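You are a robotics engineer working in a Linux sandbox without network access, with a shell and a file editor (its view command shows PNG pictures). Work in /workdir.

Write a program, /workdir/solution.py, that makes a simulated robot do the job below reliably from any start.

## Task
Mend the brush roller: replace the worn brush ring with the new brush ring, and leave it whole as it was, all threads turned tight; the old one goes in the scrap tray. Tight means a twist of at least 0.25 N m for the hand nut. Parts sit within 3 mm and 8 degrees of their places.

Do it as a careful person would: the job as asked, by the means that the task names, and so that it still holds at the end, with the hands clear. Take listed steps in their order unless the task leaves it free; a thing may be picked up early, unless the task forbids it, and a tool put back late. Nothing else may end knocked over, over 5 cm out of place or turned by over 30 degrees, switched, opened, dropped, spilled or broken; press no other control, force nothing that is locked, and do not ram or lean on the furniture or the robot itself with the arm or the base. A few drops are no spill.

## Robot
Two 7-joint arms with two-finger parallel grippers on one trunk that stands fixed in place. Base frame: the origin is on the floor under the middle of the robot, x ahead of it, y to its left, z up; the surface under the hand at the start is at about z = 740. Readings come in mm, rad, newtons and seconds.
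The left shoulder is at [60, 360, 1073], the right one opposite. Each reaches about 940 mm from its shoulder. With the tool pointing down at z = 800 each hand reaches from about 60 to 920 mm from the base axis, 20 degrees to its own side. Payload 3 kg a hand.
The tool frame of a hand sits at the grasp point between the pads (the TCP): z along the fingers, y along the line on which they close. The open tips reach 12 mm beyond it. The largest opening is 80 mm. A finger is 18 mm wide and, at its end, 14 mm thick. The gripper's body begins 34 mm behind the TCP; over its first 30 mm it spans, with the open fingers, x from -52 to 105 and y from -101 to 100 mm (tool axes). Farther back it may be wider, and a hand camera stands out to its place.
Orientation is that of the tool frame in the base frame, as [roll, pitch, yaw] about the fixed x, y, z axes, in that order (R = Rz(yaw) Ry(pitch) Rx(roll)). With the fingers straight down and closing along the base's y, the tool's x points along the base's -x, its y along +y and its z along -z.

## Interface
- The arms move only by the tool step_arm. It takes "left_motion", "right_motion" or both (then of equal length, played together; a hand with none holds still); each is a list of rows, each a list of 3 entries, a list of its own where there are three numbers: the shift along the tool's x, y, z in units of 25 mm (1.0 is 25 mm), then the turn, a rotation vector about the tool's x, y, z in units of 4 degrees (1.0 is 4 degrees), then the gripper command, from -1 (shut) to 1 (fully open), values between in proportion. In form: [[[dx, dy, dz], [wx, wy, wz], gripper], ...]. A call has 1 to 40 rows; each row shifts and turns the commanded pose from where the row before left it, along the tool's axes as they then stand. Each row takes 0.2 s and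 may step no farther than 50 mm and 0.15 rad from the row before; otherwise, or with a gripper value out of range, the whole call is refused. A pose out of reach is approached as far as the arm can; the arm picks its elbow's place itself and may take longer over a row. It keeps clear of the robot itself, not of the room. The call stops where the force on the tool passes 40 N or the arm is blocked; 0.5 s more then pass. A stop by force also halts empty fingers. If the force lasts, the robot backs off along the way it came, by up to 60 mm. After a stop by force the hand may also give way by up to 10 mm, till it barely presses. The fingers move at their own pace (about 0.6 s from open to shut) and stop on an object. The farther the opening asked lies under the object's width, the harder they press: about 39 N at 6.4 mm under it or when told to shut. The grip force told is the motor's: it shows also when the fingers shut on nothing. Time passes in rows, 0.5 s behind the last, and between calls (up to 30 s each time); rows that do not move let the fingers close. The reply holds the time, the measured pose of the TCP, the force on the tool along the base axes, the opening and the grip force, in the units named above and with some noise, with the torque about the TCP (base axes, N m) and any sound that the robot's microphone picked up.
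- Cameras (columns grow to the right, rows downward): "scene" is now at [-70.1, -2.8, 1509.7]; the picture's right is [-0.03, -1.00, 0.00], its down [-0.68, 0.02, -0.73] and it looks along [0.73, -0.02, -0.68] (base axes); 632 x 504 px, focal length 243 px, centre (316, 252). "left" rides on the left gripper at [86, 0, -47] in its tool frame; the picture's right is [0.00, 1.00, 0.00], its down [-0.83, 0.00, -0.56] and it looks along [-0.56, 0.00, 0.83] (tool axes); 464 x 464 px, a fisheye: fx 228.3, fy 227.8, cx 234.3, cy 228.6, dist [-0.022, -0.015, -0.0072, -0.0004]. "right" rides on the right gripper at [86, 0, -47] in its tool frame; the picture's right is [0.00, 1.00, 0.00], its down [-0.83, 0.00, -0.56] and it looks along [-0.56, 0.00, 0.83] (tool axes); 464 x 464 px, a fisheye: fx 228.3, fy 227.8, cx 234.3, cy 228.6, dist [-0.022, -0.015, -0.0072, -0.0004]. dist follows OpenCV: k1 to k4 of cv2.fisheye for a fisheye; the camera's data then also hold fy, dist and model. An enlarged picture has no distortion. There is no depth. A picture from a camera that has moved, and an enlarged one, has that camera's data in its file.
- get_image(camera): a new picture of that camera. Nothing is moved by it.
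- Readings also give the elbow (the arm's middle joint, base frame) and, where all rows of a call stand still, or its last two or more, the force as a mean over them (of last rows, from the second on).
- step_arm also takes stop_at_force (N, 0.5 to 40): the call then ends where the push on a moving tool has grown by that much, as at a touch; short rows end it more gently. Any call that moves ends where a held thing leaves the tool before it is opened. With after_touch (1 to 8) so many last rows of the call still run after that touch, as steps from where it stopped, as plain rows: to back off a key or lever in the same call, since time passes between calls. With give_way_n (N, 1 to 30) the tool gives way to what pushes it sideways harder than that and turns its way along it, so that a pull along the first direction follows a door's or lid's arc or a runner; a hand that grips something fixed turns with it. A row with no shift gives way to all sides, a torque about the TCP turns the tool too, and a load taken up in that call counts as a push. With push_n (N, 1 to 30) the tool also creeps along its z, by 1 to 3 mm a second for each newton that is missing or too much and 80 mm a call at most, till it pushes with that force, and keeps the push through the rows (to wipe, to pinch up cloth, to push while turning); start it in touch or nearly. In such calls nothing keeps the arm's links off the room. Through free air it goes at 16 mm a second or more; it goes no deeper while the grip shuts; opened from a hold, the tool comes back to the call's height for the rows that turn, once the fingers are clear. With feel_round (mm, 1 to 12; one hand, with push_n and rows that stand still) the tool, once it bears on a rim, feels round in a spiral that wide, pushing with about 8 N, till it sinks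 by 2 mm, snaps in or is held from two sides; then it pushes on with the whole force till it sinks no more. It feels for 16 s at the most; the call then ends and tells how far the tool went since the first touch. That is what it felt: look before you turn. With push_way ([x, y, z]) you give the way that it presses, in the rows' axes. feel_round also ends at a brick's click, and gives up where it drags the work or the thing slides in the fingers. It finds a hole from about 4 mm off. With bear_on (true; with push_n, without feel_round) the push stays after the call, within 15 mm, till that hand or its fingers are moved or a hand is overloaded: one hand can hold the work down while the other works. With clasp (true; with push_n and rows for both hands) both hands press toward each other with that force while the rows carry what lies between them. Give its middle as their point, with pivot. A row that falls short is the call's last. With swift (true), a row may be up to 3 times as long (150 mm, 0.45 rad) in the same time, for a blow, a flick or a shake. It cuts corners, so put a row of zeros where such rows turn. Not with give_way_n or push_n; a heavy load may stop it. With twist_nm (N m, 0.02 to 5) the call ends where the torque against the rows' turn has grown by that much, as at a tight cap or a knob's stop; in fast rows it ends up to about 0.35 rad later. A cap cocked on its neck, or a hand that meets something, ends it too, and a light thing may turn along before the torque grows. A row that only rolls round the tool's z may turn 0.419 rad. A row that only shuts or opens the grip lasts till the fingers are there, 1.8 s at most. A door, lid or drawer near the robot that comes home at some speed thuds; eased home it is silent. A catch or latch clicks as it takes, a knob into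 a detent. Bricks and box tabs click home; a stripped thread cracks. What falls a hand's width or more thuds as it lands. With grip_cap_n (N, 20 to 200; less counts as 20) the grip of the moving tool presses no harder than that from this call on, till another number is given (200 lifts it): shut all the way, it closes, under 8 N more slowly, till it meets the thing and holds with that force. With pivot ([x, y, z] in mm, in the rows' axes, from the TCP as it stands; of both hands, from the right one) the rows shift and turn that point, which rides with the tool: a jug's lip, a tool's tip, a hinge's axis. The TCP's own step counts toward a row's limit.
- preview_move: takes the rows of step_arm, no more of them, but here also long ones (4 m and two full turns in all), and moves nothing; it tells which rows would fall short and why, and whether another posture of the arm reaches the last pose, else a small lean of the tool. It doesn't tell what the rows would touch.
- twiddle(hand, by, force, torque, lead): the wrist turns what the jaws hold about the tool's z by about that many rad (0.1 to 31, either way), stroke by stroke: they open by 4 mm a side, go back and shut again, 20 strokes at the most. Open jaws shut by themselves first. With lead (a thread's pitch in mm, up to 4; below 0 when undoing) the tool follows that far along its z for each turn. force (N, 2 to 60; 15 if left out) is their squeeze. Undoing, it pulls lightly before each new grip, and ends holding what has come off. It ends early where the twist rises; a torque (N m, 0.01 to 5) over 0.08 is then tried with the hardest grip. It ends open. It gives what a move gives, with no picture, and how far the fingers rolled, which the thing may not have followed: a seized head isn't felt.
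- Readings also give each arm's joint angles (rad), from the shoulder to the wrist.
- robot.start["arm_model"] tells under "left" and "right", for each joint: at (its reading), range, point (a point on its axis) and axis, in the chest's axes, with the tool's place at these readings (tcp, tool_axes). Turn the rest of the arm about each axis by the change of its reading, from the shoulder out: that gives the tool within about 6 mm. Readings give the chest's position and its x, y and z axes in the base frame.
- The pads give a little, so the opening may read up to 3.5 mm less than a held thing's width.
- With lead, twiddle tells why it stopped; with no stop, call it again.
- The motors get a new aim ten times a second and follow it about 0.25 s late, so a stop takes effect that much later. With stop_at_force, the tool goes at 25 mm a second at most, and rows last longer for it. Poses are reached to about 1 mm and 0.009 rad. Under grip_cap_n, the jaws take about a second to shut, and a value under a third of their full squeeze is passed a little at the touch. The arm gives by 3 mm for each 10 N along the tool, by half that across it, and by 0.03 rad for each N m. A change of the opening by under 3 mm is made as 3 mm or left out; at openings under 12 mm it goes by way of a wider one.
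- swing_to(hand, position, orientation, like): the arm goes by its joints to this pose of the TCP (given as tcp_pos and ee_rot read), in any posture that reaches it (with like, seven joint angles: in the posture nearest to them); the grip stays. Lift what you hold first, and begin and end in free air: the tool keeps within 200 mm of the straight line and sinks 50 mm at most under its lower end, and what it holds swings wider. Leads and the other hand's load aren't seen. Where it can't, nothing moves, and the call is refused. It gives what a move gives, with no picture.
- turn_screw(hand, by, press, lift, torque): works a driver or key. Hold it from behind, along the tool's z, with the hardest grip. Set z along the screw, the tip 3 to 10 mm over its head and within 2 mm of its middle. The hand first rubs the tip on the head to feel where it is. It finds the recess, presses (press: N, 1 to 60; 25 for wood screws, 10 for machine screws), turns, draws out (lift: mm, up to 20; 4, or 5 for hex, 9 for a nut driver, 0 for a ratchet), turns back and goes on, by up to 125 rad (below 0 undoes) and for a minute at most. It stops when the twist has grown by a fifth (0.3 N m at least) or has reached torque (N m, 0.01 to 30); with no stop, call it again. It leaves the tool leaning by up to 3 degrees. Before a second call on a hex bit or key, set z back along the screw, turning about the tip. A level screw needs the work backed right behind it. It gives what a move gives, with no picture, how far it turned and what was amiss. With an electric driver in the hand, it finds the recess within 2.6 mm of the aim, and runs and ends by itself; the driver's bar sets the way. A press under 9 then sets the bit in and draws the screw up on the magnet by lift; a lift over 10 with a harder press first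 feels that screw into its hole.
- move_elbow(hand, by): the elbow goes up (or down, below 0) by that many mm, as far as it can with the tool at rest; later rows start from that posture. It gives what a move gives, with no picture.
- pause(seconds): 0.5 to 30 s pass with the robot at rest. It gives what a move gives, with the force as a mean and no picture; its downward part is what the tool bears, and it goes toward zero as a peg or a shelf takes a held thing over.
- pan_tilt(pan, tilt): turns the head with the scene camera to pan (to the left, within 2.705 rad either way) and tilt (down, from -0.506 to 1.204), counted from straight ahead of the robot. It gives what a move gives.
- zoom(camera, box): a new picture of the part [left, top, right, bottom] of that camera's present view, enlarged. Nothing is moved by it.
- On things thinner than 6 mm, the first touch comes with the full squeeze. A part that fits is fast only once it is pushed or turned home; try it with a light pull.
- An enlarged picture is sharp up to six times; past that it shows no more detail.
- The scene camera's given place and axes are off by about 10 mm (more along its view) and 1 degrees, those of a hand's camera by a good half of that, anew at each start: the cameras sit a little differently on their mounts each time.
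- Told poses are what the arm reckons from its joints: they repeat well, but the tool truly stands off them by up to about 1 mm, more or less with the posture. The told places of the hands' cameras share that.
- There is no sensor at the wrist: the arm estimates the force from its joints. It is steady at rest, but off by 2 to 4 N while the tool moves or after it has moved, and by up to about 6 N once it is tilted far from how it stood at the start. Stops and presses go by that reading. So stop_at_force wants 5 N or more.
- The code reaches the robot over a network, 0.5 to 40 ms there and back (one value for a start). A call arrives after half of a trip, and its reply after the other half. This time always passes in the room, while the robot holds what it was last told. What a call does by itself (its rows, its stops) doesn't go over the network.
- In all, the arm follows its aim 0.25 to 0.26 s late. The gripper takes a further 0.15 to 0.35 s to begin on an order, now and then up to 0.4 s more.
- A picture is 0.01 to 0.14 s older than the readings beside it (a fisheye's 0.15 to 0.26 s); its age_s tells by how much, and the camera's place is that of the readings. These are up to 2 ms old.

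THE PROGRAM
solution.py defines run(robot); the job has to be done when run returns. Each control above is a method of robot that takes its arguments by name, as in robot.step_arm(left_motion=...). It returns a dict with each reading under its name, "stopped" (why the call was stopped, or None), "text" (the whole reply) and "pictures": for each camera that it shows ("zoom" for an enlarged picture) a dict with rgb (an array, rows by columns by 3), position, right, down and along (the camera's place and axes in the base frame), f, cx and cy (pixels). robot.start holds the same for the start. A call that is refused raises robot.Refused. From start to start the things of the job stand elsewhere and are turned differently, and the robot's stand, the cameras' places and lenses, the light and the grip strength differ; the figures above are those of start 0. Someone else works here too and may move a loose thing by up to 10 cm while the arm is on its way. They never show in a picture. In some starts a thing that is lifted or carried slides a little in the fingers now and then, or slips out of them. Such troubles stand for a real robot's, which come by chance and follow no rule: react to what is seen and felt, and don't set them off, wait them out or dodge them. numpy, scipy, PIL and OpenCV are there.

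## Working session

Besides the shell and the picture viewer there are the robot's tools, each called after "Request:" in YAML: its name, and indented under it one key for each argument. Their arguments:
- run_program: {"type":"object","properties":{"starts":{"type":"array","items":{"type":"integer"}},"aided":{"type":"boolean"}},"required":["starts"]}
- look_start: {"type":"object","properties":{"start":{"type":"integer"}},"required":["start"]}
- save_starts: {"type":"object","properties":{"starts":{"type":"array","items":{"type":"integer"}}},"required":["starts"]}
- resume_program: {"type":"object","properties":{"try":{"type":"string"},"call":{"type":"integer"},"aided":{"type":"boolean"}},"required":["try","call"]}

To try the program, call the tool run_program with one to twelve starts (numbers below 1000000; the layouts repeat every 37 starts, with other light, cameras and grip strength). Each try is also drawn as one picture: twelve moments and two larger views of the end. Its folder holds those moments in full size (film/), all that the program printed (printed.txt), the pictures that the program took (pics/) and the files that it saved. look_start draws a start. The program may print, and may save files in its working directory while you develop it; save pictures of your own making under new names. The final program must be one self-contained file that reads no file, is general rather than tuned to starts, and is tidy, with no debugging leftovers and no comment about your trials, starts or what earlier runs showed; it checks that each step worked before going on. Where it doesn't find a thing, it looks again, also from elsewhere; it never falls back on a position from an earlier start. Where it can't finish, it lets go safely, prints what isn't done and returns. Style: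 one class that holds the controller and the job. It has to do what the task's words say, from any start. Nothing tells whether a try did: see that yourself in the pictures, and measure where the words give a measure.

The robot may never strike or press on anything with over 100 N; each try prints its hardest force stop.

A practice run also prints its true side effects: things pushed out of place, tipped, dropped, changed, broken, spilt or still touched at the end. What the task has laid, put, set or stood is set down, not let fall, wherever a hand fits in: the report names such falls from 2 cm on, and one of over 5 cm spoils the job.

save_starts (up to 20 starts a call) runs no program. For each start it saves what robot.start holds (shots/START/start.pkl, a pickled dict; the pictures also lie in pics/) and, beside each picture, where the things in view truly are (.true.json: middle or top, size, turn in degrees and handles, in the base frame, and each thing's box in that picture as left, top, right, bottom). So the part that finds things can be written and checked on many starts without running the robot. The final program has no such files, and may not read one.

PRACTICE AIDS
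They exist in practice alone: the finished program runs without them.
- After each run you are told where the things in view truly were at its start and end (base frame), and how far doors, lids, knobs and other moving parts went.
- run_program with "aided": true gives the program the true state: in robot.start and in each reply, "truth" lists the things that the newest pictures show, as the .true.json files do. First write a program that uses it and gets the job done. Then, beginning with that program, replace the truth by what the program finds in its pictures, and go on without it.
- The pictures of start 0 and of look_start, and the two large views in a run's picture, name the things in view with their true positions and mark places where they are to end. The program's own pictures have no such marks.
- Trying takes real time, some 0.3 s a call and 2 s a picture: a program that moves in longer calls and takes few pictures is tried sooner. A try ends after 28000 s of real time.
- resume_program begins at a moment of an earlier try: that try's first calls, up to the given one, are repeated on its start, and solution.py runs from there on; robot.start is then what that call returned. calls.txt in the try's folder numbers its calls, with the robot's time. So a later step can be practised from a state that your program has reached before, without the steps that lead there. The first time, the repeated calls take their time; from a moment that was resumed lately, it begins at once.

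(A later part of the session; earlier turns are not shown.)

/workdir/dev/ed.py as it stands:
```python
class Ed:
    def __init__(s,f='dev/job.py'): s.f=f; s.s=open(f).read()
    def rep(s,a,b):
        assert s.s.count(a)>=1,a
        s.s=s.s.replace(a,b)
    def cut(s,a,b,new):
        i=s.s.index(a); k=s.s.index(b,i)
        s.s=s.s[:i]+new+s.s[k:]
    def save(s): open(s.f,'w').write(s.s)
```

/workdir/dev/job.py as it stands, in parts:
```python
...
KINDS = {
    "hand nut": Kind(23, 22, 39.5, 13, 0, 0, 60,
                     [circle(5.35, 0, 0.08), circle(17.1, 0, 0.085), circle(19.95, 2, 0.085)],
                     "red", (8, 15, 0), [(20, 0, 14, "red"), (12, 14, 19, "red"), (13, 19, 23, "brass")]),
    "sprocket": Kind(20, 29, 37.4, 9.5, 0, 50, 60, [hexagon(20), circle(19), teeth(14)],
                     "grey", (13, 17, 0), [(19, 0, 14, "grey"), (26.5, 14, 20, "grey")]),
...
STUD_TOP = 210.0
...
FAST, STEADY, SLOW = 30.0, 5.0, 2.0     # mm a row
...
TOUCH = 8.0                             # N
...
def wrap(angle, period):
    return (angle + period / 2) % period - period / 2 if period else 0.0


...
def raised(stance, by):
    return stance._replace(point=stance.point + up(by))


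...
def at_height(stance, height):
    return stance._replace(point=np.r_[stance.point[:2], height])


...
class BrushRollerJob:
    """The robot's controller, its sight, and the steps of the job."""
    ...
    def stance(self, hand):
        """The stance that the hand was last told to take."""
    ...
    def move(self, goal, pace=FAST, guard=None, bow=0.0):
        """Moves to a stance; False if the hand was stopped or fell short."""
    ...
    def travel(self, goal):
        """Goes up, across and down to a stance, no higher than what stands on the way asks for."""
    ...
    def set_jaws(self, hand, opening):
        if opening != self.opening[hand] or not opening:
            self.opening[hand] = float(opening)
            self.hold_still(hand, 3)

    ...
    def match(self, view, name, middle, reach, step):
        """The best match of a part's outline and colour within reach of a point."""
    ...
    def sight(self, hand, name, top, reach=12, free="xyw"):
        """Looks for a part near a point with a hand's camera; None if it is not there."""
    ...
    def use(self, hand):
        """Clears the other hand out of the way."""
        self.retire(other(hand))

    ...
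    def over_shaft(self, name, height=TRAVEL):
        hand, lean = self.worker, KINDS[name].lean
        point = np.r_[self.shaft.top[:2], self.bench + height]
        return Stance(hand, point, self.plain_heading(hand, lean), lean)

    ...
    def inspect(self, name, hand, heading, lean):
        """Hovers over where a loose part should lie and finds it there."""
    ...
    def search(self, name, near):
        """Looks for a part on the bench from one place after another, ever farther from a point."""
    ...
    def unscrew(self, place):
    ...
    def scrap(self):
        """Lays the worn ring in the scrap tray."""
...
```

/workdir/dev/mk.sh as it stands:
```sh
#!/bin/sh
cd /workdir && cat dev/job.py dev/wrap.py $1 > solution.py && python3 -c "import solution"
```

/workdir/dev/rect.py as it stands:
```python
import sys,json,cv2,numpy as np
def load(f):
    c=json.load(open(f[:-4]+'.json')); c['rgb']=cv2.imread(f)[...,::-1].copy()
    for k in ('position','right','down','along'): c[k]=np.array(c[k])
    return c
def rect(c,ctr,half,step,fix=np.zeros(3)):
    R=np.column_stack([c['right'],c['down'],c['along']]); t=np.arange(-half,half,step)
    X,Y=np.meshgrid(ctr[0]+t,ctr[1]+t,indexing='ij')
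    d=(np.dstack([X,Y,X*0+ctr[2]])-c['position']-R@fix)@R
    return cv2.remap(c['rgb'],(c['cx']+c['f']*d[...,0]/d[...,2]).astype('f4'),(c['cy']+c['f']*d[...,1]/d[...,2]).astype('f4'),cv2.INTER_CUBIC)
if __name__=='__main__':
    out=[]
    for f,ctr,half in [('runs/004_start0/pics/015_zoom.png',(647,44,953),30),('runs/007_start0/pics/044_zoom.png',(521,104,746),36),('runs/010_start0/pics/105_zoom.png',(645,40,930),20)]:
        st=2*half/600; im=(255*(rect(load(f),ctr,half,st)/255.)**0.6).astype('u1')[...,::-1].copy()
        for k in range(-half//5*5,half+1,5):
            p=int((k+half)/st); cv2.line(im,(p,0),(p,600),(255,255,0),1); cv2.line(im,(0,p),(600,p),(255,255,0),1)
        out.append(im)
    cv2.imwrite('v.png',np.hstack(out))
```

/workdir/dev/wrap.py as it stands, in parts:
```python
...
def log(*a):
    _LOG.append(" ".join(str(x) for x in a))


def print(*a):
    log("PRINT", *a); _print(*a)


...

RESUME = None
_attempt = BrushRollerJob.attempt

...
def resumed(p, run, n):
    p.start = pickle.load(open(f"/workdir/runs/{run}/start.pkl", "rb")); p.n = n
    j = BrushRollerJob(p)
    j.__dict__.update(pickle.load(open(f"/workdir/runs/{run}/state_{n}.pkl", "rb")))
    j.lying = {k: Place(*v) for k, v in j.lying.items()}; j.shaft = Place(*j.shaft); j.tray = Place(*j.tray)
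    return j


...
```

```bash
cd /workdir && cat > dev/errs.py <<'EOF'
import re,sys,glob,numpy as np,collections
d=collections.defaultdict(list)
for f in sys.argv[1:]:
    L=open(f).read().split("\n"); ctx=None
    for i,l in enumerate(L):
        m=re.match(r"\[\d+ t=\d+\] (find_on_shaft|line_up|inspect|measure_shaft|examine|grasp|check_neighbours)",l)
        if m: ctx=m.group(1)
        m=re.match(r"\[\d+ t=\d+\] sight (\w+) ([a-z ]+) \[.*\] ?(\d+)? ?(\w+)?",l)
        if m and "ERR" in L[i+1]:
            e=re.search(r"score ([\d.]+) ERR \[(.*?)\] yawerr (\S+)",L[i+1])
            v=[float(x) for x in e.group(2).split()]
            if abs(v[2])<15 and abs(v[0])<10: d[(m.group(2),ctx,m.group(4))].append(v+[float(e.group(3)),float(e.group(1))])
np.set_printoptions(precision=1,suppress=True,linewidth=200)
for k in sorted(d,key=str):
    a=np.array(d[k]); print(f"{str(k):50s} n={len(a):3d} z {a[:,2].mean():5.1f} [{a[:,2].min():5.1f},{a[:,2].max():5.1f}] xy max {np.abs(a[:,:2]).max():.1f} yaw max {np.abs(a[:,3]).max():.1f} score {a[:,4].min():.2f}..{a[:,4].max():.2f}")
EOF
python3 dev/errs.py runs/02[23]_start*/log.txt; grep -n "SLIP\|TROUBLE" -B6 runs/023_start5/log.txt | cut -c1-170 | head -70
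```

```text
('end disc', 'examine', 'xyzwt')                   n=  2 z  -2.8 [ -2.8, -2.7] xy max 1.5 yaw max 0.0 score 0.86..0.86
('end disc', 'find_on_shaft', 'xyzw')              n= 74 z  -3.2 [ -4.9, -1.2] xy max 1.7 yaw max 0.0 score 0.74..0.81
('end disc', 'find_on_shaft', None)                n=  3 z  -0.6 [ -1.2,  0.1] xy max 1.4 yaw max 0.0 score 0.70..0.79
('end disc', 'inspect', None)                      n= 19 z   0.8 [ -2.8,  2.5] xy max 2.5 yaw max 0.0 score 0.53..0.89
('end disc', 'line_up', 'xyzwt')                   n=  9 z  -1.7 [ -3.3, -0.1] xy max 1.4 yaw max 0.0 score 0.73..0.78
('hand nut', 'check_neighbours', None)             n=  4 z   2.4 [  2.4,  2.4] xy max 1.3 yaw max 0.8 score 0.85..0.87
('hand nut', 'examine', 'xyzwt')                   n=  2 z   0.6 [  0.5,  0.6] xy max 1.7 yaw max 0.3 score 1.04..1.10
('hand nut', 'find_on_shaft', 'xyzw')              n=  9 z  -0.2 [ -1.5,  0.7] xy max 2.3 yaw max 0.8 score 0.73..0.80
('hand nut', 'find_on_shaft', None)                n=  5 z   0.8 [ -0.7,  3.0] xy max 1.5 yaw max 0.9 score 0.59..0.79
('hand nut', 'inspect', None)                      n= 12 z   0.7 [ -0.7,  3.0] xy max 1.4 yaw max 0.7 score 0.72..0.89
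('hand nut', 'line_up', 'xyzwt')                   n=  3 z  -0.7 [ -1.8,  0.1] xy max 2.5 yaw max 1.0 score 0.66..0.73
('hand nut', None, None)                           n=  6 z   0.5 [  0.5,  0.5] xy max 7.3 yaw max 3.0 score 0.36..0.85
('new ring', 'check_neighbours', None)             n=  1 z   1.9 [  1.9,  1.9] xy max 2.3 yaw max 0.9 score 0.84..0.84
('new ring', 'find_on_shaft', 'xyzw')              n=  5 z   0.2 [ -1.2,  2.0] xy max 1.5 yaw max 6.1 score 0.72..0.83
('new ring', 'inspect', None)                      n=  9 z   0.7 [ -1.2,  2.5] xy max 1.9 yaw max 1.2 score 0.58..1.01
('new ring', 'line_up', 'xyzwt')                   n=  5 z   0.1 [ -1.5,  1.7] xy max 1.2 yaw max 0.6 score 0.67..0.83
('spacer', 'find_on_shaft', 'xyzw')                n= 15 z   4.1 [ -0.9, 14.9] xy max 2.5 yaw max 0.0 score 0.31..0.60
('spacer', 'find_on_shaft', None)                  n=  3 z   1.5 [  0.1,  2.5] xy max 2.0 yaw max 0.0 score 0.47..0.49
('spacer', 'inspect', None)                        n= 10 z   0.5 [ -1.2,  2.5] xy max 1.5 yaw max 0.0 score 0.51..1.00
('spacer', 'line_up', 'xyzwt')                     n=  6 z  -1.3 [ -2.8,  0.4] xy max 1.0 yaw max 0.0 score 0.82..0.94
('sprocket', 'check_neighbours', None)             n=  4 z   1.9 [  1.9,  1.9] xy max 1.5 yaw max 0.3 score 0.75..0.76
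('sprocket', 'examine', 'xyzwt')                   n=  1 z   0.8 [  0.8,  0.8] xy max 1.7 yaw max 0.2 score 0.80..0.80
('sprocket', 'find_on_shaft', 'xyzw')              n=  9 z  -0.2 [ -2.1,  0.8] xy max 1.1 yaw max 0.8 score 0.92..1.01
('sprocket', 'find_on_shaft', None)                n=  4 z  -0.2 [ -1.2,  0.9] xy max 0.9 yaw max 0.7 score 0.86..0.94
('sprocket', 'inspect', None)                      n= 10 z   0.1 [ -1.2,  2.5] xy max 1.3 yaw max 0.8 score 0.60..0.96
('sprocket', 'line_up', 'xyzwt')                   n=  3 z   0.7 [  0.1,  1.0] xy max 1.2 yaw max 0.7 score 0.68..0.79
('top ring', 'find_on_shaft', 'xyzw')              n= 12 z   0.5 [ -1.4,  2.5] xy max 1.5 yaw max 2.2 score 0.70..0.87
('top ring', 'find_on_shaft', None)                n=  6 z   0.6 [ -1.2,  2.5] xy max 1.3 yaw max 5.7 score 0.44..0.81
('top ring', 'inspect', None)                      n= 10 z   0.5 [ -1.2,  2.5] xy max 1.6 yaw max 0.8 score 0.59..1.02
('top ring', 'line_up', 'xyzwt')                   n=  5 z   0.0 [ -2.1,  2.0] xy max 1.3 yaw max 0.9 score 0.69..0.84
('upturned end disc', 'examine', 'xyzwt')          n=  2 z  -1.6 [ -3.4,  0.1] xy max 1.1 yaw max 0.0 score 0.64..0.68
('upturned sprocket', 'examine', 'xyzwt')          n=  1 z  -1.6 [ -1.6, -1.6] xy max 1.2 yaw max 0.6 score 0.58..0.58
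('upturned worn ring', 'examine', 'xyzwt')         n=  1 z -10.9 [-10.9,-10.9] xy max 2.3 yaw max 0.0 score 0.64..0.64
('worn ring', 'examine', 'xyzwt')                  n=  1 z  -1.2 [ -1.2, -1.2] xy max 1.3 yaw max 0.5 score 0.92..0.92
('worn ring', 'find_on_shaft', 'xyzw')             n=  5 z  -0.1 [ -1.8,  1.6] xy max 1.5 yaw max 20.0 score 0.74..0.84
('worn ring', 'find_on_shaft', None)               n=  4 z   0.2 [ -1.2,  2.5] xy max 1.3 yaw max 18.3 score 0.58..0.76
('worn ring', 'inspect', None)                     n= 16 z   0.4 [ -1.2,  2.5] xy max 2.7 yaw max 1.0 score 0.57..1.04
51-      -> None; true (array([597., -10., 910.]), -90.0, 0)
52-      truth: [('end disc', [597.0, -10.0, 902.0], 0)]
53-[76 t=319] grasp end disc right 90.0 50
54-      gap [80.1, 37.6]
55-[81 t=329] park right
56-[82 t=332] set_down [356.5  71.2 758.5] right 90.0 50.0
57:   SLIP at [400.0, 449.8, 1144.2] [355.6, 68.8, 880.1] 80.1 0.0
58-   [85 t=338] step_arm stopped: stopped in row 6 (right hand): the held thing left the tool; the commanded pose is now the measured one
59-   [85] heard: thud
60:      set_down TROUBLE the end disc slipped out of the fingers
61:      park TROUBLE the end disc slipped out of the fingers
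62:      take_off TROUBLE the end disc slipped out of the fingers
--
229-      -> [594.1 -10.  949.1] yaw 0.0 tilt [0. 0.] score 0.27 ERR [-2.9 -1.  39.1] yawerr 0.0 truetilt 0 cpu 0.1
230-[323 t=789] sight right end disc [595.9  -9.6 957.5] 6 xyzw
231-      -> [594.   -8.5 958. ] yaw 0.0 tilt [0. 0.] score 0.26 ERR [-3.   0.5 48. ] yawerr 0.0 truetilt 0 cpu 0.1
232-[324 t=789] sight right end disc [595.9  -9.6 966.5] 6 xyzw
233-      -> None; true (array([597.,  -9., 910.]), -90.0, 0)
234-      truth: [('end disc', [597.0, -9.0, 902.0], 0)]
235:      put_on TROUBLE the end disc is not seen in its place
--
298-      -> None; true (array([597.,  -9., 910.]), -90.0, 0)
299-[381 t=856] sight right end disc [595.9  -9.6 957.5] 6 xyzw
300-      -> [593.9  -8.6 959.8] yaw 0.0 tilt [0. 0.] score 0.26 ERR [-3.1  0.4 49.8] yawerr 0.0 truetilt 0 cpu 0.1
301-[382 t=856] sight right end disc [595.9  -9.6 966.5] 6 xyzw
302-      -> None; true (array([597.,  -9., 910.]), -90.0, 0)
303-      truth: [('end disc', [597.0, -9.0, 902.0], 0)]
304:      put_on TROUBLE the end disc is not seen in its place
--
337-[398 t=860] sight right end disc [595.9  -9.6 966.5] 6 xyzw
338-      -> None; true (array([597.,  -9., 910.]), -90.0, 0)
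339-      truth: [('end disc', [597.0, -9.0, 902.0], 0)]
340-[399 t=860] grasp end disc right 90.0 50
341-      gap [63.1, 37.6]
342-[403 t=869] park right
343:   SLIP at [399.6, 448.9, 1147.7] [597.0, -11.2, 955.1] 63.1 27.5
344-   [404 t=871] step_arm stopped: stopped in row 10 (right hand): the held thing left the tool; the commanded pose is now the measured one
345:      park TROUBLE the end disc slipped out of the fingers
346:      take_off TROUBLE the end disc slipped out of the fingers
347:      put_on TROUBLE the end disc slipped out of the fingers
--
425-      -> None; true (array([597., -10., 910.]), -91.0, 0)
426-[474 t=949] sight right end disc [595.9  -9.6 957.5] 6 xyzw
427-      -> None; true (array([597., -10., 910.]), -91.0, 0)
428-[475 t=949] sight right end disc [595.9  -9.6 966.5] 6 xyzw
429-      -> None; true (array([597., -10., 910.]), -91.0, 0)
430-      truth: [('end disc', [597.0, -10.0, 902.0], 0)]
431:      put_on TROUBLE the end disc is not seen in its place
--
465-      -> None; true (array([597., -10., 910.]), -91.0, 0)
466-      truth: [('end disc', [597.0, -10.0, 902.0], 0)]
467-[492 t=953] grasp end disc right 90.0 50
468-      gap [80.1, 37.6]
469-[496 t=961] park right
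470-[497 t=964] set_down [356.5  71.2 758.5] right 90.0 50.0
471:   SLIP at [399.6, 449.0, 1147.7] [355.6, 68.8, 772.3] 80.1 0.0
472-   [501 t=974] step_arm stopped: stopped in row 10 (right hand): the held thing left the tool; the commanded pose is now the measured one
473:      set_down TROUBLE the end disc slipped out of the fingers
474:      park TROUBLE the end disc slipped out of the fingers
475:      take_off TROUBLE the end disc slipped out of the fingers
476:      put_on TROUBLE the end disc slipped out of the fingers
```

```bash
cd /workdir && grep -n "TROUBLE the top ring is not" -B24 runs/023_start6/log.txt | cut -c1-170 | head -50; grep -n "TROUBLE the hand nut is not where" -B6 -A25 runs/023_start4/log.txt | cut -c1-200 | head -60; cat dev/off.py
```

```text
169-[246 t=630] line_up spacer
170-[248 t=636] sight left spacer [646.6  38.4 999.2] 10 xyzwt
171-      -> [646.5  38.2 999.4] yaw 0.0 tilt [1.2 1.1] score 0.87 ERR [ 0.5  0.2 -0.6] yawerr 0.0 truetilt 0 cpu 0.1
172-   [253 t=648] step_arm stopped: stopped in row 5 (left hand): the force on the tool changed by as much as was asked; the commanded pose now lies on the row's line, a
173-[254 t=649] find_on_shaft spacer
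174-[256 t=652] sight left spacer [646.9  40.4 860.8] 6 xyzw
175-      -> [646.   41.1 862.7] yaw 0.0 tilt [0. 0.] score 0.59 ERR [-1.   0.1  0.7] yawerr 0.0 truetilt 0 cpu 0.1
176-      truth: [('spacer', [647.0, 40.0, 812.0], 0), ('spacer', [647.0, 41.0, 856.0], 0)]
177-STATE 257 put_on ('top ring',)
178-[257 t=652] put_on top ring
179-[257 t=652] inspect top ring left -89.08365488876854 55
180-[259 t=658] sight left top ring [365.1 -19.7 770.8]
181-      -> [365.2 -19.8 770.8] yaw 1.5 tilt [0. 0.] score 0.85 ERR [-0.8  1.2 -1.2] yawerr 0.5 truetilt 0 cpu 0.3
182-[260 t=658] grasp top ring left -89.16760958092705 55
183-      gap [41.4, 63.4]
184-[265 t=666] slide_on top ring
185-[265 t=666] line_up top ring
186-[267 t=672] sight left top ring [ 648.    39.  1000.1] 10 xyzwt
187-      -> [ 647.9   38.  1001. ] yaw 3.3 tilt [0.9 1.5] score 0.69 ERR [-0.1  0.   2. ] yawerr 0.3 truetilt 1 cpu 0.3
188-   [272 t=683] step_arm stopped: stopped in row 5 (left hand): the force on the tool changed by as much as was asked; the commanded pose now lies on the row's line, a
189-[273 t=684] find_on_shaft top ring
190-[275 t=687] sight left top ring [646.9  40.4 892.8] 6 xyzw
191-      -> [646.3  40.8 896.5] yaw 0.4 tilt [0. 0.] score 0.84 ERR [-0.7 -0.2  2.5] yawerr 0.4 truetilt 0 cpu 0.3
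192-      truth: [('brush ring', [647.0, 40.0, 790.0], 0), ('brush ring', [647.0, 40.0, 834.0], 0), ('brush ring', [647.0, 41.0, 878.0], 0)]
193:      put_on TROUBLE the top ring is not seen in its place
238-[330 t=779] put_on hand nut
239-[330 t=779] inspect hand nut right 180.78316929822034 0
240-[332 t=787] sight right hand nut [495.   -7.8 762.4]
241-      -> None; true (array([496. ,  69. , 762.5]), 90.0, 0)
242-[333 t=787] sight right hand nut [495.   -7.8 762.4] 40
243-      -> None; true (array([496. ,  69. , 762.5]), 90.0, 0)
244:      inspect TROUBLE the hand nut is not where it lay
245:      put_on TROUBLE the hand nut is not where it lay
246-PRINT trying again: the hand nut is not where it lay
247-[338 t=792] search hand nut [495.   -7.8 762.4]
248-[340 t=798] candidates right hand nut [495.   -7.8 762.4]
249-      -> [array([497. ,  70.2, 750.9])] cpu 0.9
250-[341 t=798] examine hand nut [497.   70.2 750.9]
251-[343 t=803] sight right hand nut [497.   70.2 762.4] 30 xyzwt
252-      -> [494.6  69.5 763. ] yaw 0.3 tilt [0.6 0.8] score 1.10 ERR [-1.4  0.5  0.5] yawerr 0.3 truetilt 0 cpu 0.2
253-[344 t=803] sight right upturned hand nut [497.   70.2 762.4] 30 xyzwt
254-      -> None; true (array([496. ,  69. , 762.5]), 90.0, 0)
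255-      -> True cpu 0.4
256-      truth: [('hand nut', [496.0, 69.0, 751.0], 0)]
257-      truth: [('hand nut', [496.0, 69.0, 751.0], 0)]
258-[345 t=803] put_on hand nut
259-[345 t=803] inspect hand nut right 179.9095610540736 0
260-[348 t=811] sight right hand nut [494.6  69.5 762.4]
261-      -> [495.5  69.8 762.4] yaw 0.0 tilt [0. 0.] score 0.88 ERR [-0.5  0.8 -0.1] yawerr 0.0 truetilt 0 cpu 0.1
262-[349 t=811] grasp hand nut right 179.63505228966693 0
263-      gap [79.9, 40.2]
264-[354 t=819] screw_on
265-[354 t=819] line_up hand nut
266-[356 t=825] sight right hand nut [ 696.4  -10.7 1007.2] 10 xyzwt
267-      -> [ 697.2   -9.7 1007.2] yaw 0.0 tilt [ 0.1 -0.6] score 0.73 ERR [ 0.2  1.3 -0.3] yawerr -1.0 truetilt 0 cpu 0.1
268-   [359 t=830] step_arm stopped: stopped in row 15 (right hand): the force on the tool changed by as much as was asked; the commanded pose now lies on the row's line, as far along as the tool got
269-   [362 t=994] twiddle stopped: the twist at the wrist rose to the torque asked for
270-[362 t=994] find_on_shaft hand nut
"""offline helpers: job with logged mount errors + pictures of a run"""
import sys,re,json,glob,pickle,numpy as np,cv2
sys.path.insert(0,'dev')
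from job import *
import job as J
from rect import load
np.set_printoptions(precision=2,suppress=True,linewidth=200)
class Fake:
    def __init__(s,st): s.start=st
    def get_image(s,camera): return s.start
def open_run(run):
    s=int(run.split('start')[-1])%37
    st=pickle.load(open(f'shots/{s}/start.pkl','rb'))
    for c in ('left','right','scene'): st['pictures'][c]=load(f'{run}/pics/000_{c}.png')
    j=BrushRollerJob(Fake(st))
    t=open(run+'/log.txt').read(); tops={}
    for m in re.finditer(r'calibrate (\w+) .*\n(?:   \[.*\n)*      -> \[(.*?)\] mount \[(.*?)\]',t):
        j.mount_error[m[1]]=np.array(m[3].split(),float)/[1,1,1,57.3,57.3,57.3]; tops[m[1]]=np.array(m[2].split(),float)
    for h in SIDE: j.learn_wood(j.view(h,st['pictures'][h]),j.aim[h][0])
    return j,tops
def pic(j,run,n,hand): return j.view(hand,load(glob.glob(f'{run}/pics/{n:03d}_*.png')[0]))
```

```bash
cd /workdir && python3 - <<'EOF'
import sys; sys.path.insert(0,'dev')
from ed import Ed
e=Ed()
e.cut('''    def find_on_shaft(self, name):''','''    def inspect(''','''    def is_at_seat(self, name, top):
        """A part that catches on the way down does so well over its seat; the nut by its thread."""
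        return abs(top[2] - self.seat(name)[2]) < (4.5 if name == "hand nut" else 8)

    def find_on_shaft(self, name):
        """Looks for a part on the shaft, at its seat or caught higher up; None if it is not there."""
        hand, seat = self.worker, self.seat(name)
        self.use(hand)
        self.travel(self.over_shaft(name))
        best, enough = None, 0.35 if name == "spacer" else 0.55     # the shaft hides the spacer's bore
        for height in np.arange(seat[2], self.bench + STUD_TOP + KINDS[name].height, 9):
            place = self.sight(hand, name, np.r_[seat[:2], height], 6, "xyzw")
            if place and place.score > (best.score if best else enough):
                best = place
                if self.is_at_seat(name, place.top):
                    return place._replace(top=np.r_[place.top[:2], seat[2]])
        return best

    def is_seated(self, name):
        place = self.find_on_shaft(name)
        return place is not None and self.is_at_seat(name, place.top)

''')
e.rep('''        if abs(place.top[2] - self.seat(name)[2]) < 3.5:
            place = self.sight(self.worker, name, self.seat(name)) or place
        if name == "hand nut":
            self.unscrew(place)
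''','''        if name == "hand nut":
            self.unscrew(self.sight(self.worker, name, place.top) or place)
''')
e.rep('''            level = top[2] if abs(place.top[2] - top[2]) < 3 or hand not in self.calibrated else place.top[2]
''','''            level = place.top[2] if place.top[2] > top[2] + 5 and hand in self.calibrated else top[2]
''')
e.rep('''point[2] < goal.point[2] + 3:
            self.set_jaws(hand, 0)''','''point[2] < goal.point[2] + 5:
            self.set_jaws(hand, 0)''')
e.rep('''            entered = at_height(goal, max(tip - 36, goal.point[2] + 5))
            if self.move(entered, SLOW, TOUCH) and self.move(raised(goal, 5), STEADY, TOUCH):
                self.move(raised(goal, -3), SLOW, TOUCH)
            if self.stance(hand).point[2] < goal.point[2] + 5:
''','''            entered = at_height(goal, max(tip - 36, goal.point[2] + 8))
            if self.move(entered, SLOW, TOUCH) and self.move(raised(goal, 8), STEADY, TOUCH):
                self.move(raised(goal, -7), SLOW, TOUCH)
            if self.stance(hand).point[2] < goal.point[2] + 7:
''')
e.save()
EOF
cat > dev/x4.py <<'EOF'


_take_off = BrushRollerJob.take_off


def take_off(self, name):
    _take_off(self, name)
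    for n in [name] + (["new ring"] if name == "worn ring" else []):
        log("ABSENT TEST", n)
        log("ABSENT RESULT", n, self.find_on_shaft(n))


BrushRollerJob.take_off = take_off
EOF
dev/mk.sh dev/x4.py; cat dev/x3.py
```

```text
def experiment(p):
    j = resumed(p, "018_start0", 128)
    j.clutter = j.clutter[np.linalg.norm(j.clutter[:, :2] - j.tray.top[:2], axis=1) > 130]
    h = "left"
    def tr(name): return [(t["centre"], t["yaw"], t["tilt"]) for t in p.truth if t["name"] == TN.get(name, name) and t["centre"][0] < 560]
    for name, yaw, offs in (("top ring", 0, (0, 1.5, -1.5, -3)), ("top ring", 30, (0, 1.5, -1.5, -3)), ("end disc", 0, (0, 1.5, -1.5, -3))):
      for off in offs:
        try:
            pl = j.inspect(name, h, -180., 0.)
        except Trouble as t:
            j.recover(); pl = j.inspect(name, h, -180., 0.)
        j.set_jaws(h, 50)
        hd = -180 + pl.yaw + yaw
        g = Stance(h, pl.top + tool_axes(hd, 0) @ [0, j.gap(h) / 2 + 7 + off, -7], hd, 0.)
        j.go(raised(g, 10)); ok = j.move(raised(g, -12), 1, 6)
        d = g.point[2] - j.stance(h).point[2]
        p.zoom(camera=h, box=[100, 200, 360, 460])
        log("TRY", name, yaw, off, "ok", ok, "depth", round(d, 1), "seen", pl.top, tr(name))
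        j.move(raised(g, 70))
```

Request:
run_program:
  starts: [7,8,9,10]
  aided: true

```text
start 7: the program ran to its end; ended at 1016 s after 410 calls; force stops 0; side effects: none; picture: runs/024_start7/film.png
truly, at the start (base frame, mm): brush ring middle [697.0, -10.0, 790.0], turned -90.0 degrees; brush ring middle [633.0, 123.0, 756.0], turned 94.0 degrees; brush ring middle [697.0, -10.0, 878.0], turned -90.0 degrees; end disc middle [697.0, -10.0, 902.0], turned -90.0 degrees; sprocket middle [697.0, -10.0, 920.0], turned -90.0 degrees; hand nut middle [697.0, -10.0, 941.0], turned -90.0 degrees; worn brush ring middle [697.0, -10.0, 834.0], turned -90.0 degrees; scrap tray top [749.0, -292.0, 744.0], turned -111.0 degrees; soft finger middle [716.0, 458.0, 797.0], turned -90.0 degrees
truly, at the end (base frame, mm): brush ring middle [697.0, -10.0, 790.0], turned -90.0 degrees; brush ring middle [697.0, -10.0, 834.0], turned 30.0 degrees; brush ring middle [697.0, -10.0, 878.0], turned -90.0 degrees; end disc middle [697.0, -11.0, 902.0], turned -90.0 degrees; sprocket middle [697.0, -10.0, 920.0], turned -90.0 degrees; hand nut middle [697.0, -10.0, 941.0], turned 40.0 degrees; worn brush ring middle [749.0, -294.0, 760.0], turned -90.0 degrees; scrap tray top [749.0, -292.0, 744.0], turned -111.0 degrees; air elbow middle [621.0, 482.0, 764.0], turned -90.0 degrees; air elbow middle [621.0, 530.0, 764.0], turned -90.0 degrees
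done: the roller has its new ring and the worn one is in the scrap tray
END 410 calls, clock 1016.4 cpu 35

start 8: the program ran to its end; ended at 887 s after 394 calls; force stops 0; side effects: none; picture: runs/024_start8/film.png
truly, at the start (base frame, mm): brush ring middle [747.0, 90.0, 790.0], turned -90.0 degrees; brush ring middle [803.0, 363.0, 756.0], turned -170.0 degrees; brush ring middle [747.0, 90.0, 878.0], turned -90.0 degrees; end disc middle [747.0, 90.0, 902.0], turned -90.0 degrees; sprocket middle [747.0, 90.0, 920.0], turned -90.0 degrees; hand nut middle [747.0, 90.0, 941.0], turned -90.0 degrees; worn brush ring middle [747.0, 90.0, 834.0], turned -90.0 degrees; scrap tray top [849.0, -98.0, 744.0], turned -61.0 degrees
truly, at the end (base frame, mm): brush ring middle [747.0, 90.0, 790.0], turned -90.0 degrees; spacer middle [747.0, 90.0, 812.0], turned -90.0 degrees; brush ring middle [803.0, 363.0, 756.0], turned -170.0 degrees; spacer middle [607.0, 232.0, 746.0], turned -90.0 degrees; brush ring middle [608.0, -71.0, 756.0], turned -90.0 degrees; end disc middle [507.0, 9.0, 748.0], turned -90.0 degrees; sprocket middle [547.0, 170.0, 750.0], turned -90.0 degrees; hand nut middle [567.0, 90.0, 751.0], turned -49.0 degrees; worn brush ring middle [505.0, 271.0, 756.0], turned -90.0 degrees; scrap tray top [849.0, -98.0, 744.0], turned -61.0 degrees
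trying again: the hand nut slipped out of the fingers
trying again: the right hand could not get to [ 859.  -94. 1003.]
trying again: the worn ring slipped out of the fingers
trying again: the right hand could not get to [ 859.  -94. 1003.]
trying again: the right hand could not get to [ 859.  -94. 1003.]
ne 265, in go
    raise Trouble(f"the {goal.hand} hand could not get to {goal.point.round()}")
          ~~~~~~~^^^^^^^^^^^^^^^^^^^^^^^^^^^^^^^^^^^^^^^^^^^^^^^^^^^^^^^^^^^^^^^
  File "solution.py", line 1408, in _count
    if _seen[text] > (1 if "nut is not seen in its place" in text else 3): raise KeyboardInterrupt(text)
                                                                           ^^^^^^^^^^^^^^^^^^^^^^^^^^^^^
KeyboardInterrupt: the right hand could not get to [ 859.  -94. 1003.]

END 394 calls, clock 886.5 cpu 43

start 9: the program ran to its end; ended at 1047 s after 420 calls; force stops 0; side effects: none; picture: runs/024_start9/film.png
truly, at the start (base frame, mm): brush ring middle [647.0, 40.0, 790.0], turned -90.0 degrees; brush ring middle [717.0, 256.0, 756.0], turned 38.0 degrees; brush ring middle [647.0, 40.0, 878.0], turned -90.0 degrees; end disc middle [647.0, 40.0, 902.0], turned -90.0 degrees; sprocket middle [647.0, 40.0, 920.0], turned -90.0 degrees; hand nut middle [647.0, 40.0, 941.0], turned -90.0 degrees; worn brush ring middle [647.0, 40.0, 834.0], turned -90.0 degrees; scrap tray top [676.0, -153.0, 744.0], turned -93.0 degrees; scrap tray middle [676.0, -153.0, 757.0], turned -93.0 degrees
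truly, at the end (base frame, mm): brush ring middle [647.0, 40.0, 790.0], turned -90.0 degrees; brush ring middle [647.0, 40.0, 834.0], turned 29.0 degrees; brush ring middle [647.0, 40.0, 878.0], turned -91.0 degrees; end disc middle [647.0, 41.0, 902.0], turned -90.0 degrees; sprocket middle [647.0, 41.0, 920.0], turned -91.0 degrees; hand nut middle [647.0, 40.0, 941.0], turned -140.0 degrees; worn brush ring middle [677.0, -152.0, 760.0], turned -95.0 degrees; scrap tray top [676.0, -153.0, 744.0], turned -93.0 degrees; air elbow middle [571.0, 532.0, 764.0], turned -90.0 degrees; air elbow middle [571.0, 580.0, 764.0], turned -90.0 degrees; soft finger middle [666.0, 508.0, 797.0], turned -90.0 degrees; soft finger middle [666.0, 566.0, 797.0], turned -90.0 degrees
trying again: the sprocket slipped out of the fingers
done: the roller has its new ring and the worn one is in the scrap tray
END 420 calls, clock 1047.4 cpu 36

start 10: the program ran to its end; ended at 1171 s after 473 calls; force stops 0; side effects: none; picture: runs/024_start10/film.png
truly, at the start (base frame, mm): brush ring middle [747.0, 40.0, 790.0], turned -90.0 degrees; brush ring middle [806.0, 369.0, 756.0], turned -100.0 degrees; brush ring middle [747.0, 40.0, 878.0], turned -90.0 degrees; end disc middle [747.0, 40.0, 902.0], turned -90.0 degrees; sprocket middle [747.0, 40.0, 920.0], turned -90.0 degrees; hand nut middle [747.0, 40.0, 941.0], turned -90.0 degrees; worn brush ring middle [747.0, 40.0, 834.0], turned -90.0 degrees; scrap tray top [767.0, -166.0, 744.0], turned -98.0 degrees
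truly, at the end (base frame, mm): brush ring middle [747.0, 40.0, 790.0], turned -90.0 degrees; brush ring middle [747.0, 40.0, 834.0], turned -89.0 degrees; brush ring middle [747.0, 40.0, 878.0], turned -91.0 degrees; end disc middle [747.0, 40.0, 902.0], turned -91.0 degrees; sprocket middle [747.0, 40.0, 920.0], turned -90.0 degrees; hand nut middle [747.0, 40.0, 941.0], turned -148.0 degrees; worn brush ring middle [769.0, -168.0, 760.0], turned -89.0 degrees; scrap tray top [767.0, -166.0, 744.0], turned -98.0 degrees
truly, parts that move: way bar (green end pushed in: it drives in; red: o slides from -5 (shut) to 5 (open) mm: 5 at the start, 5 to 5 on the way, 5 at the end
trying again: the worn ring is not seen clearly by the right hand
trying again: the right hand could not get to [ 540.  309. 1001.]
trying again: the right hand could not get to [ 791. -164. 1001.]
done: the roller has its new ring and the worn one is in the scrap tray
END 473 calls, clock 1171.3 cpu 40
```

```bash
cd /workdir && python3 - <<'EOF'
import re,glob,collections
d=collections.defaultdict(list)
for f in glob.glob('runs/024_start*/log.txt'):
    cur=None
    for l in open(f):
        if l.startswith("ABSENT TEST"): cur=l[12:].strip(); m=0
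        elif l.startswith("ABSENT RESULT"): d[cur].append((m, 'None' in l)); cur=None
        elif cur:
            s=re.search(r"score ([\d.]+)",l)
            if s: m=max(m,float(s[1]))
for k,v in d.items(): print(k,v)
EOF
grep -n "STATE.*scrap" -A48 runs/024_start8/log.txt | cut -c1-220; echo; grep -n "STATE.*scrap" -A60 runs/024_start10/log.txt | cut -c1-220
```

```text
hand nut [(0, True), (0, True), (0, True), (0, True)]
sprocket [(0.3, True), (0.35, True), (0.29, True), (0.31, True)]
end disc [(0, True), (0, True), (0, True), (0, True)]
top ring [(0, True), (0, True), (0, True), (0, True)]
spacer [(0, True), (0, True), (0, True), (0, True)]
worn ring [(0.32, True), (0.3, True), (0.29, True), (0.3, True)]
new ring [(0, True), (0, True), (0, True), (0.27, True)]
284:STATE 269 scrap ()
285-[269 t=594] scrap
286-[269 t=594] pick_up worn ring
287-[269 t=594] inspect worn ring right 179.98352734737372 0
288-[271 t=602] calibrate right worn ring [507.5 270.2 772.7]
289-      -> [509.1 270.6 772.2] mount [-1.4  2.6 -9.2 -0.1 -0.4  0.4] true (array([507., 270., 772.]), -90.0, 0)
290-[293 t=648] sight right worn ring [507.5 270.2 772.7]
291-      -> [508.6 270.8 772.7] yaw 0.1 tilt [0. 0.] score 0.79 ERR [1.6 0.8 0.7] yawerr 0.1 truetilt 0 cpu 0.3
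292-[294 t=648] grasp worn ring right 180.0853298697278 0
293-      gap [63.4, 41.3]
294-[299 t=657] look_for_tray right 360.0 0.0
295-      look_for_tray TROUBLE the right hand could not get to [ 859.  -94. 1003.]
296-      scrap TROUBLE the right hand could not get to [ 859.  -94. 1003.]
297-PRINT trying again: the right hand could not get to [ 859.  -94. 1003.]
298-[303 t=671] park right
299-[303 t=671] set_down [506.8 270.3 772.7] right 179.41654909680415 0.0
300-   [308 t=688] step_arm stopped: stopped in row 9 (right hand): the force on the tool changed by as much as was asked; the commanded pose now lies on the row's line, as far along as the tool got
301-[310 t=692] inspect worn ring right 179.41654909680415 0.0
302-[311 t=693] sight right worn ring [506.8 270.3 772.7]
303-      -> [507.4 272.6 772.7] yaw -6.1 tilt [0. 0.] score 0.85 ERR [2.4 1.6 0.7] yawerr -0.1 truetilt 0 cpu 0.3
304-[312 t=693] scrap
305-[312 t=693] pick_up worn ring
306-[312 t=693] inspect worn ring right 173.92020484828575 0
307-[313 t=695] sight right worn ring [507.4 272.6 772.7]
308-      -> [506.8 272.3 772.7] yaw -6.4 tilt [0. 0.] score 0.82 ERR [1.8 1.3 0.7] yawerr -0.4 truetilt 0 cpu 0.3
309-[314 t=695] grasp worn ring right 173.6201369222139 0
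310-      gap [63.4, 41.3]
311-[318 t=702] look_for_tray right 360.0 0.0
312-   SLIP at [400.0, 449.8, 1144.7] [506.7, 272.5, 888.2] 63.4 19.1
313-   [319 t=704] step_arm stopped: stopped in row 5 (right hand): the held thing left the tool; the commanded pose is now the measured one
314-      look_for_tray TROUBLE the worn ring slipped out of the fingers
315-      scrap TROUBLE the worn ring slipped out of the fingers
316-PRINT trying again: the worn ring slipped out of the fingers
317-[323 t=710] search worn ring [506.7 272.5 884.2]
318-[326 t=723] candidates left worn ring [506.7 272.5 884.2]
319-      -> [array([505.7, 274.5, 772.7]), array([505.7, 275.5, 772.7]), array([504.7, 272.5, 756.7])] cpu 1.0
320-[327 t=723] examine worn ring [505.7 274.5 772.7]
321-[329 t=728] sight left worn ring [505.7 274.5 772.7] 30 xyzwt
322-      -> [505.9 274.3 773.9] yaw -5.9 tilt [0.3 0.3] score 1.05 ERR [-0.1  1.3  1.9] yawerr -0.9 truetilt 0 cpu 0.4
323-[330 t=728] sight left upturned worn ring [505.7 274.5 772.7] 30 xyzwt
324-      -> [506.5 274.1 770.5] yaw -5.3 tilt [3.2 2.2] score 0.55 ERR [ 0.5  1.1 -1.5] yawerr -0.3 truetilt 0 cpu 0.3
325-      -> True cpu 0.7
326-      truth: [('worn brush ring', [506.0, 273.0, 756.0], 0)]
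327-      truth: [('worn brush ring', [506.0, 273.0, 756.0], 0)]
328-[331 t=728] scrap
329-[331 t=728] pick_up worn ring
330-[331 t=728] inspect worn ring right 174.1257135488235 0
331-[335 t=744] sight right worn ring [505.9 274.3 772.7]
332-      -> [507.9 274.5 772.7] yaw -5.7 tilt [0. 0.] score 0.83 ERR [1.9 1.5 0.7] yawerr -0.7 truetilt 0 cpu 0.3

259:STATE 212 scrap ()
260-[212 t=476] scrap
261-[212 t=476] pick_up worn ring
262-[212 t=476] inspect worn ring right 180.57194314486068 0
263-[214 t=483] calibrate right worn ring [507.3 240.4 771. ]
264-      inspect TROUBLE the worn ring is not seen clearly by the right hand
265-      pick_up TROUBLE the worn ring is not seen clearly by the right hand
266-      scrap TROUBLE the worn ring is not seen clearly by the right hand
267-PRINT trying again: the worn ring is not seen clearly by the right hand
268-[242 t=535] search worn ring [507.3 240.4 771. ]
269-[245 t=548] candidates left worn ring [507.3 240.4 771. ]
270-      -> [array([538.3, 310.4, 771. ]), array([536.3, 307.4, 771. ]), array([533.3, 304.4, 755. ])] cpu 0.8
271-[246 t=548] examine worn ring [538.3 310.4 771. ]
272-[248 t=553] sight left worn ring [538.3 310.4 771. ] 30 xyzwt
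273-      -> [540.  309.3 773.1] yaw 7.0 tilt [-0.6  0.4] score 0.89 ERR [-1.   0.3  1.1] yawerr 0.0 truetilt 0 cpu 0.4
274-[249 t=553] sight left upturned worn ring [538.3 310.4 771. ] 30 xyzwt
275-      -> [541.  310.3 764. ] yaw 7.0 tilt [-7.2  6.4] score 0.68 ERR [-0.   1.3 -8. ] yawerr 0.0 truetilt 0 cpu 0.3
276-      -> True cpu 0.7
277-      truth: [('worn brush ring', [541.0, 309.0, 756.0], 0)]
278-      truth: [('worn brush ring', [541.0, 309.0, 756.0], 0)]
279-[250 t=553] scrap
280-[250 t=553] pick_up worn ring
281-[250 t=553] inspect worn ring right 367.01267202190473 20
282-[252 t=560] calibrate right worn ring [540.  309.3 771. ]
283-      -> [540.1 307.9 772.8] mount [-5.3 -2.9 -1.5 -0.4  0.5 -0. ] true (array([541., 309., 772.]), -83.0, 0)
284-      inspect TROUBLE the right hand could not get to [ 540.  309. 1001.]
285-      pick_up TROUBLE the right hand could not get to [ 540.  309. 1001.]
286-      scrap TROUBLE the right hand could not get to [ 540.  309. 1001.]
287-PRINT trying again: the right hand could not get to [ 540.  309. 1001.]
288-[269 t=598] scrap
289-[269 t=598] pick_up worn ring
290-[269 t=598] inspect worn ring right 112.01267202190473 35
291-[272 t=607] sight right worn ring [540.  309.3 771. ]
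292-      -> [540.7 307.3 771. ] yaw 6.8 tilt [0. 0.] score 0.85 ERR [-0.3 -1.7 -1. ] yawerr -0.2 truetilt 0 cpu 0.3
293-[273 t=607] grasp worn ring right 111.84233278691423 35
294-      gap [80.1, 39.9]
295-[278 t=617] look_for_tray right 180.0 35.0
296-      look_for_tray TROUBLE the right hand could not get to [ 791. -164. 1001.]
297-      scrap TROUBLE the right hand could not get to [ 791. -164. 1001.]
298-PRINT trying again: the right hand could not get to [ 791. -164. 1001.]
299-[282 t=629] park right
300-[282 t=629] set_down [507.  239.7 771. ] right 104.59045649040952 35.0
301-   [286 t=640] step_arm stopped: stopped in row 9 (right hand): the force on the tool changed by as much as was asked; the commanded pose now lies on the row's line, as far along as the tool got
302-[288 t=644] inspect worn ring right 104.59045649040952 35.0
303-[290 t=646] sight right worn ring [507.  239.7 771. ]
304-      -> [506.9 240.  771. ] yaw -0.2 tilt [0. 0.] score 0.91 ERR [ 0.9 -2.  -1. ] yawerr -0.2 truetilt 0 cpu 0.3
305-[291 t=646] scrap
306-[291 t=646] pick_up worn ring
307-[291 t=646] inspect worn ring right 179.83369567433866 0
308-[294 t=655] sight right worn ring [506.9 240.  771. ]
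309-      -> [508.6 240.5 771. ] yaw -0.8 tilt [0. 0.] score 0.82 ERR [ 2.6 -1.5 -1. ] yawerr -0.8 truetilt 0 cpu 0.3
310-[295 t=655] grasp worn ring right 179.24821583460607 0
311-      gap [80.1, 41.3]
312-[299 t=662] look_for_tray right 180.0 0.0
313-      -> Place(top=array([ 771. , -168.3,  743. ]), yaw=84, tilt=array([0., 0.]), score=1.4803725481033325) [([767.0, -166.0, 744.0], -98.0)]
314-[302 t=669] set_down [ 771.  -168.3  775. ] right 180.0 0.0
315-[309 t=682] inspect worn ring right 180.0 0.0
316-[310 t=683] sight right worn ring [ 771.  -168.3  775. ]
317-      -> [ 770.6 -169.6  775. ] yaw 0.1 tilt [0. 0.] score 0.89 ERR [ 1.6 -1.6 -1. ] yawerr -0.9 truetilt 0 cpu 0.3
318-[311 t=683] look_for_tray right 180.0 0.0
319-      -> Place(top=array([ 771. , -168.3,  743. ]), yaw=84, tilt=array([0., 0.]), score=1.1516965627670288) [([767.0, -166.0, 744.0], -98.0)]
```

```bash
cd /workdir && python3 - <<'EOF'
import sys; sys.path.insert(0,'dev')
from ed import Ed
e=Ed('dev/wrap.py')
e.rep('''RESUME = None
''','''_move = BrushRollerJob.move


def move(self, goal, *a, **k):
    ok = _move(self, goal, *a, **k)
    if not ok and not self.reading["stopped"]:
        s = self.stance(goal.hand)
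        log("   SHORT", goal, a, k, "at", s.point, round(s.heading, 1), round(s.lean, 1), "joints", self.reading[goal.hand + "_joint angles"], self.reading["text"].split("\\n")[:2])
    return ok


BrushRollerJob.move = move
RESUME = None
''')
e.save()
EOF
cat > dev/x5.py <<'EOF'


def experiment(p):
    j = resumed(p, "024_start8", 269)
    log(p.start["arm_model"]["right"]["range"])
    j.scrap()
EOF
dev/mk.sh dev/x5.py
```

```text
(no output)
```

Request:
resume_program:
  try: "runs/024_start8"
  call: 269
  aided: true

```text
start 8: the program ran to its end; ended at 670 s after 34 calls; force stops 0; side effects: worn ring is still touched; picture: runs/025_start8/film.png
truly, at the start (base frame, mm): brush ring middle [747.0, 90.0, 790.0], turned -90.0 degrees; brush ring middle [803.0, 363.0, 756.0], turned -170.0 degrees; brush ring middle [747.0, 90.0, 878.0], turned -90.0 degrees; end disc middle [747.0, 90.0, 902.0], turned -90.0 degrees; sprocket middle [747.0, 90.0, 920.0], turned -90.0 degrees; hand nut middle [747.0, 90.0, 941.0], turned -90.0 degrees; worn brush ring middle [747.0, 90.0, 834.0], turned -90.0 degrees; scrap tray top [849.0, -98.0, 744.0], turned -61.0 degrees
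truly, at the end (base frame, mm): brush ring middle [747.0, 90.0, 790.0], turned -90.0 degrees; spacer middle [747.0, 90.0, 812.0], turned -90.0 degrees; brush ring middle [803.0, 363.0, 756.0], turned -170.0 degrees; spacer middle [607.0, 232.0, 746.0], turned -90.0 degrees; brush ring middle [608.0, -71.0, 756.0], turned -90.0 degrees; end disc middle [507.0, 9.0, 748.0], turned -90.0 degrees; sprocket middle [547.0, 170.0, 750.0], turned -90.0 degrees; hand nut middle [567.0, 90.0, 751.0], turned -49.0 degrees; worn brush ring middle [802.0, -73.0, 987.0], turned 81.0 degrees; scrap tray top [849.0, -98.0, 744.0], turned -61.0 degrees; scrap tray middle [849.0, -98.0, 757.0], turned -61.0 degrees; leaflet middle [1076.0, 156.0, 873.0], turned -88.0 degrees
^^^^^^^^^^^^^^^^^^^^^^^^^^^^^^^^^^^^^^
                                                               self.bench + TRAVEL))
                                                               ^^^^^^^^^^^^^^^^^^^^^
  File "solution.py", line 281, in travel
    self.go(across, bow=bow)
    ~~~~~~~^^^^^^^^^^^^^^^^^
  File "solution.py", line 265, in go
    raise Trouble(f"the {goal.hand} hand could not get to {goal.point.round()}")
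<run_path>.Trouble: the right hand could not get to [ 859.  -94. 1003.]

END 303 calls, clock 670.5 cpu 5
```

```bash
cd /workdir && cut -c1-700 runs/025*/log.txt
```

```text
[[-2.86234, 2.86234], [-1.72788, 1.72788], [-2.86234, 2.86234], [0.10472, 3.03687], [-2.86234, 2.86234], [-0.57596, 3.12414], [-3.64774, 2.07694]]
[269 t=0] scrap
[269 t=0] pick_up worn ring
[269 t=0] inspect worn ring right 179.98352734737372 0
[271 t=602] calibrate right worn ring [507.5 270.2 772.7]
      -> [509.4 270.  772.6] mount [ -2.1   2.3 -10.   -0.3  -0.3   0.1] true (array([507., 270., 772.]), -90.0, 0)
[293 t=648] sight right worn ring [507.5 270.2 772.7]
      -> [509.1 270.1 772.7] yaw 0.5 tilt [0. 0.] score 0.86 ERR [2.1 0.1 0.7] yawerr 0.5 truetilt 0 cpu 0.3
[294 t=648] grasp worn ring right 180.5078271375369 0
      gap [63.4, 41.3]
[299 t=657] look_for_tray right 360.0 0.0
   SHORT Stance(hand='right', point=array([ 858.8,  -93.7, 1002.7]), heading=360.0, lean=0.0) (30.0, None, 0.3) {} at [ 800.2  -72.5 1002.4] 350.9 0.1 joints [0.251, 1.166, 0.48, 0.426, -0.436, 1.588, -2.539] ['clock: 669.7', 'left_tcp_pos: [400.4, 449.8, 1144.2]']
   SHORT Stance(hand='right', point=array([ 858.8,  -93.7, 1002.7]), heading=360.0, lean=0.0) (5.0, 12) {} at [ 800.9  -73.6 1002. ] 351.5 0.2 joints [0.246, 1.157, 0.478, 0.443, -0.433, 1.578, -2.548] ['clock: 670.5', 'left_tcp_pos: [400.5, 449.9, 1144.2]']
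      look_for_tray TROUBLE the right hand could not get to [ 859.  -94. 1003.]
      scrap TROUBLE the right hand could not get to [ 859.  -94. 1003.]
PRINT ^^^^^^^^^^^^^^^^^^^^^^^^^^^^^^^^^^^^^^
                                                               self.bench + TRAVEL))
                                                               ^^^^^^^^^^^^^^^^^^^^^
  File "solution.py", line 281, in travel
    self.go(across, bow=bow)
    ~~~~~~~^^^^^^^^^^^^^^^^^
  File "solution.py", line 265, in go
    raise Trouble(f"the {goal.hand} hand could not get to {goal.point.round()}")
<run_path>.Trouble: the right hand could not get to [ 859.  -94. 1003.]

PRINT END 303 calls, clock 670.5 cpu 5
```

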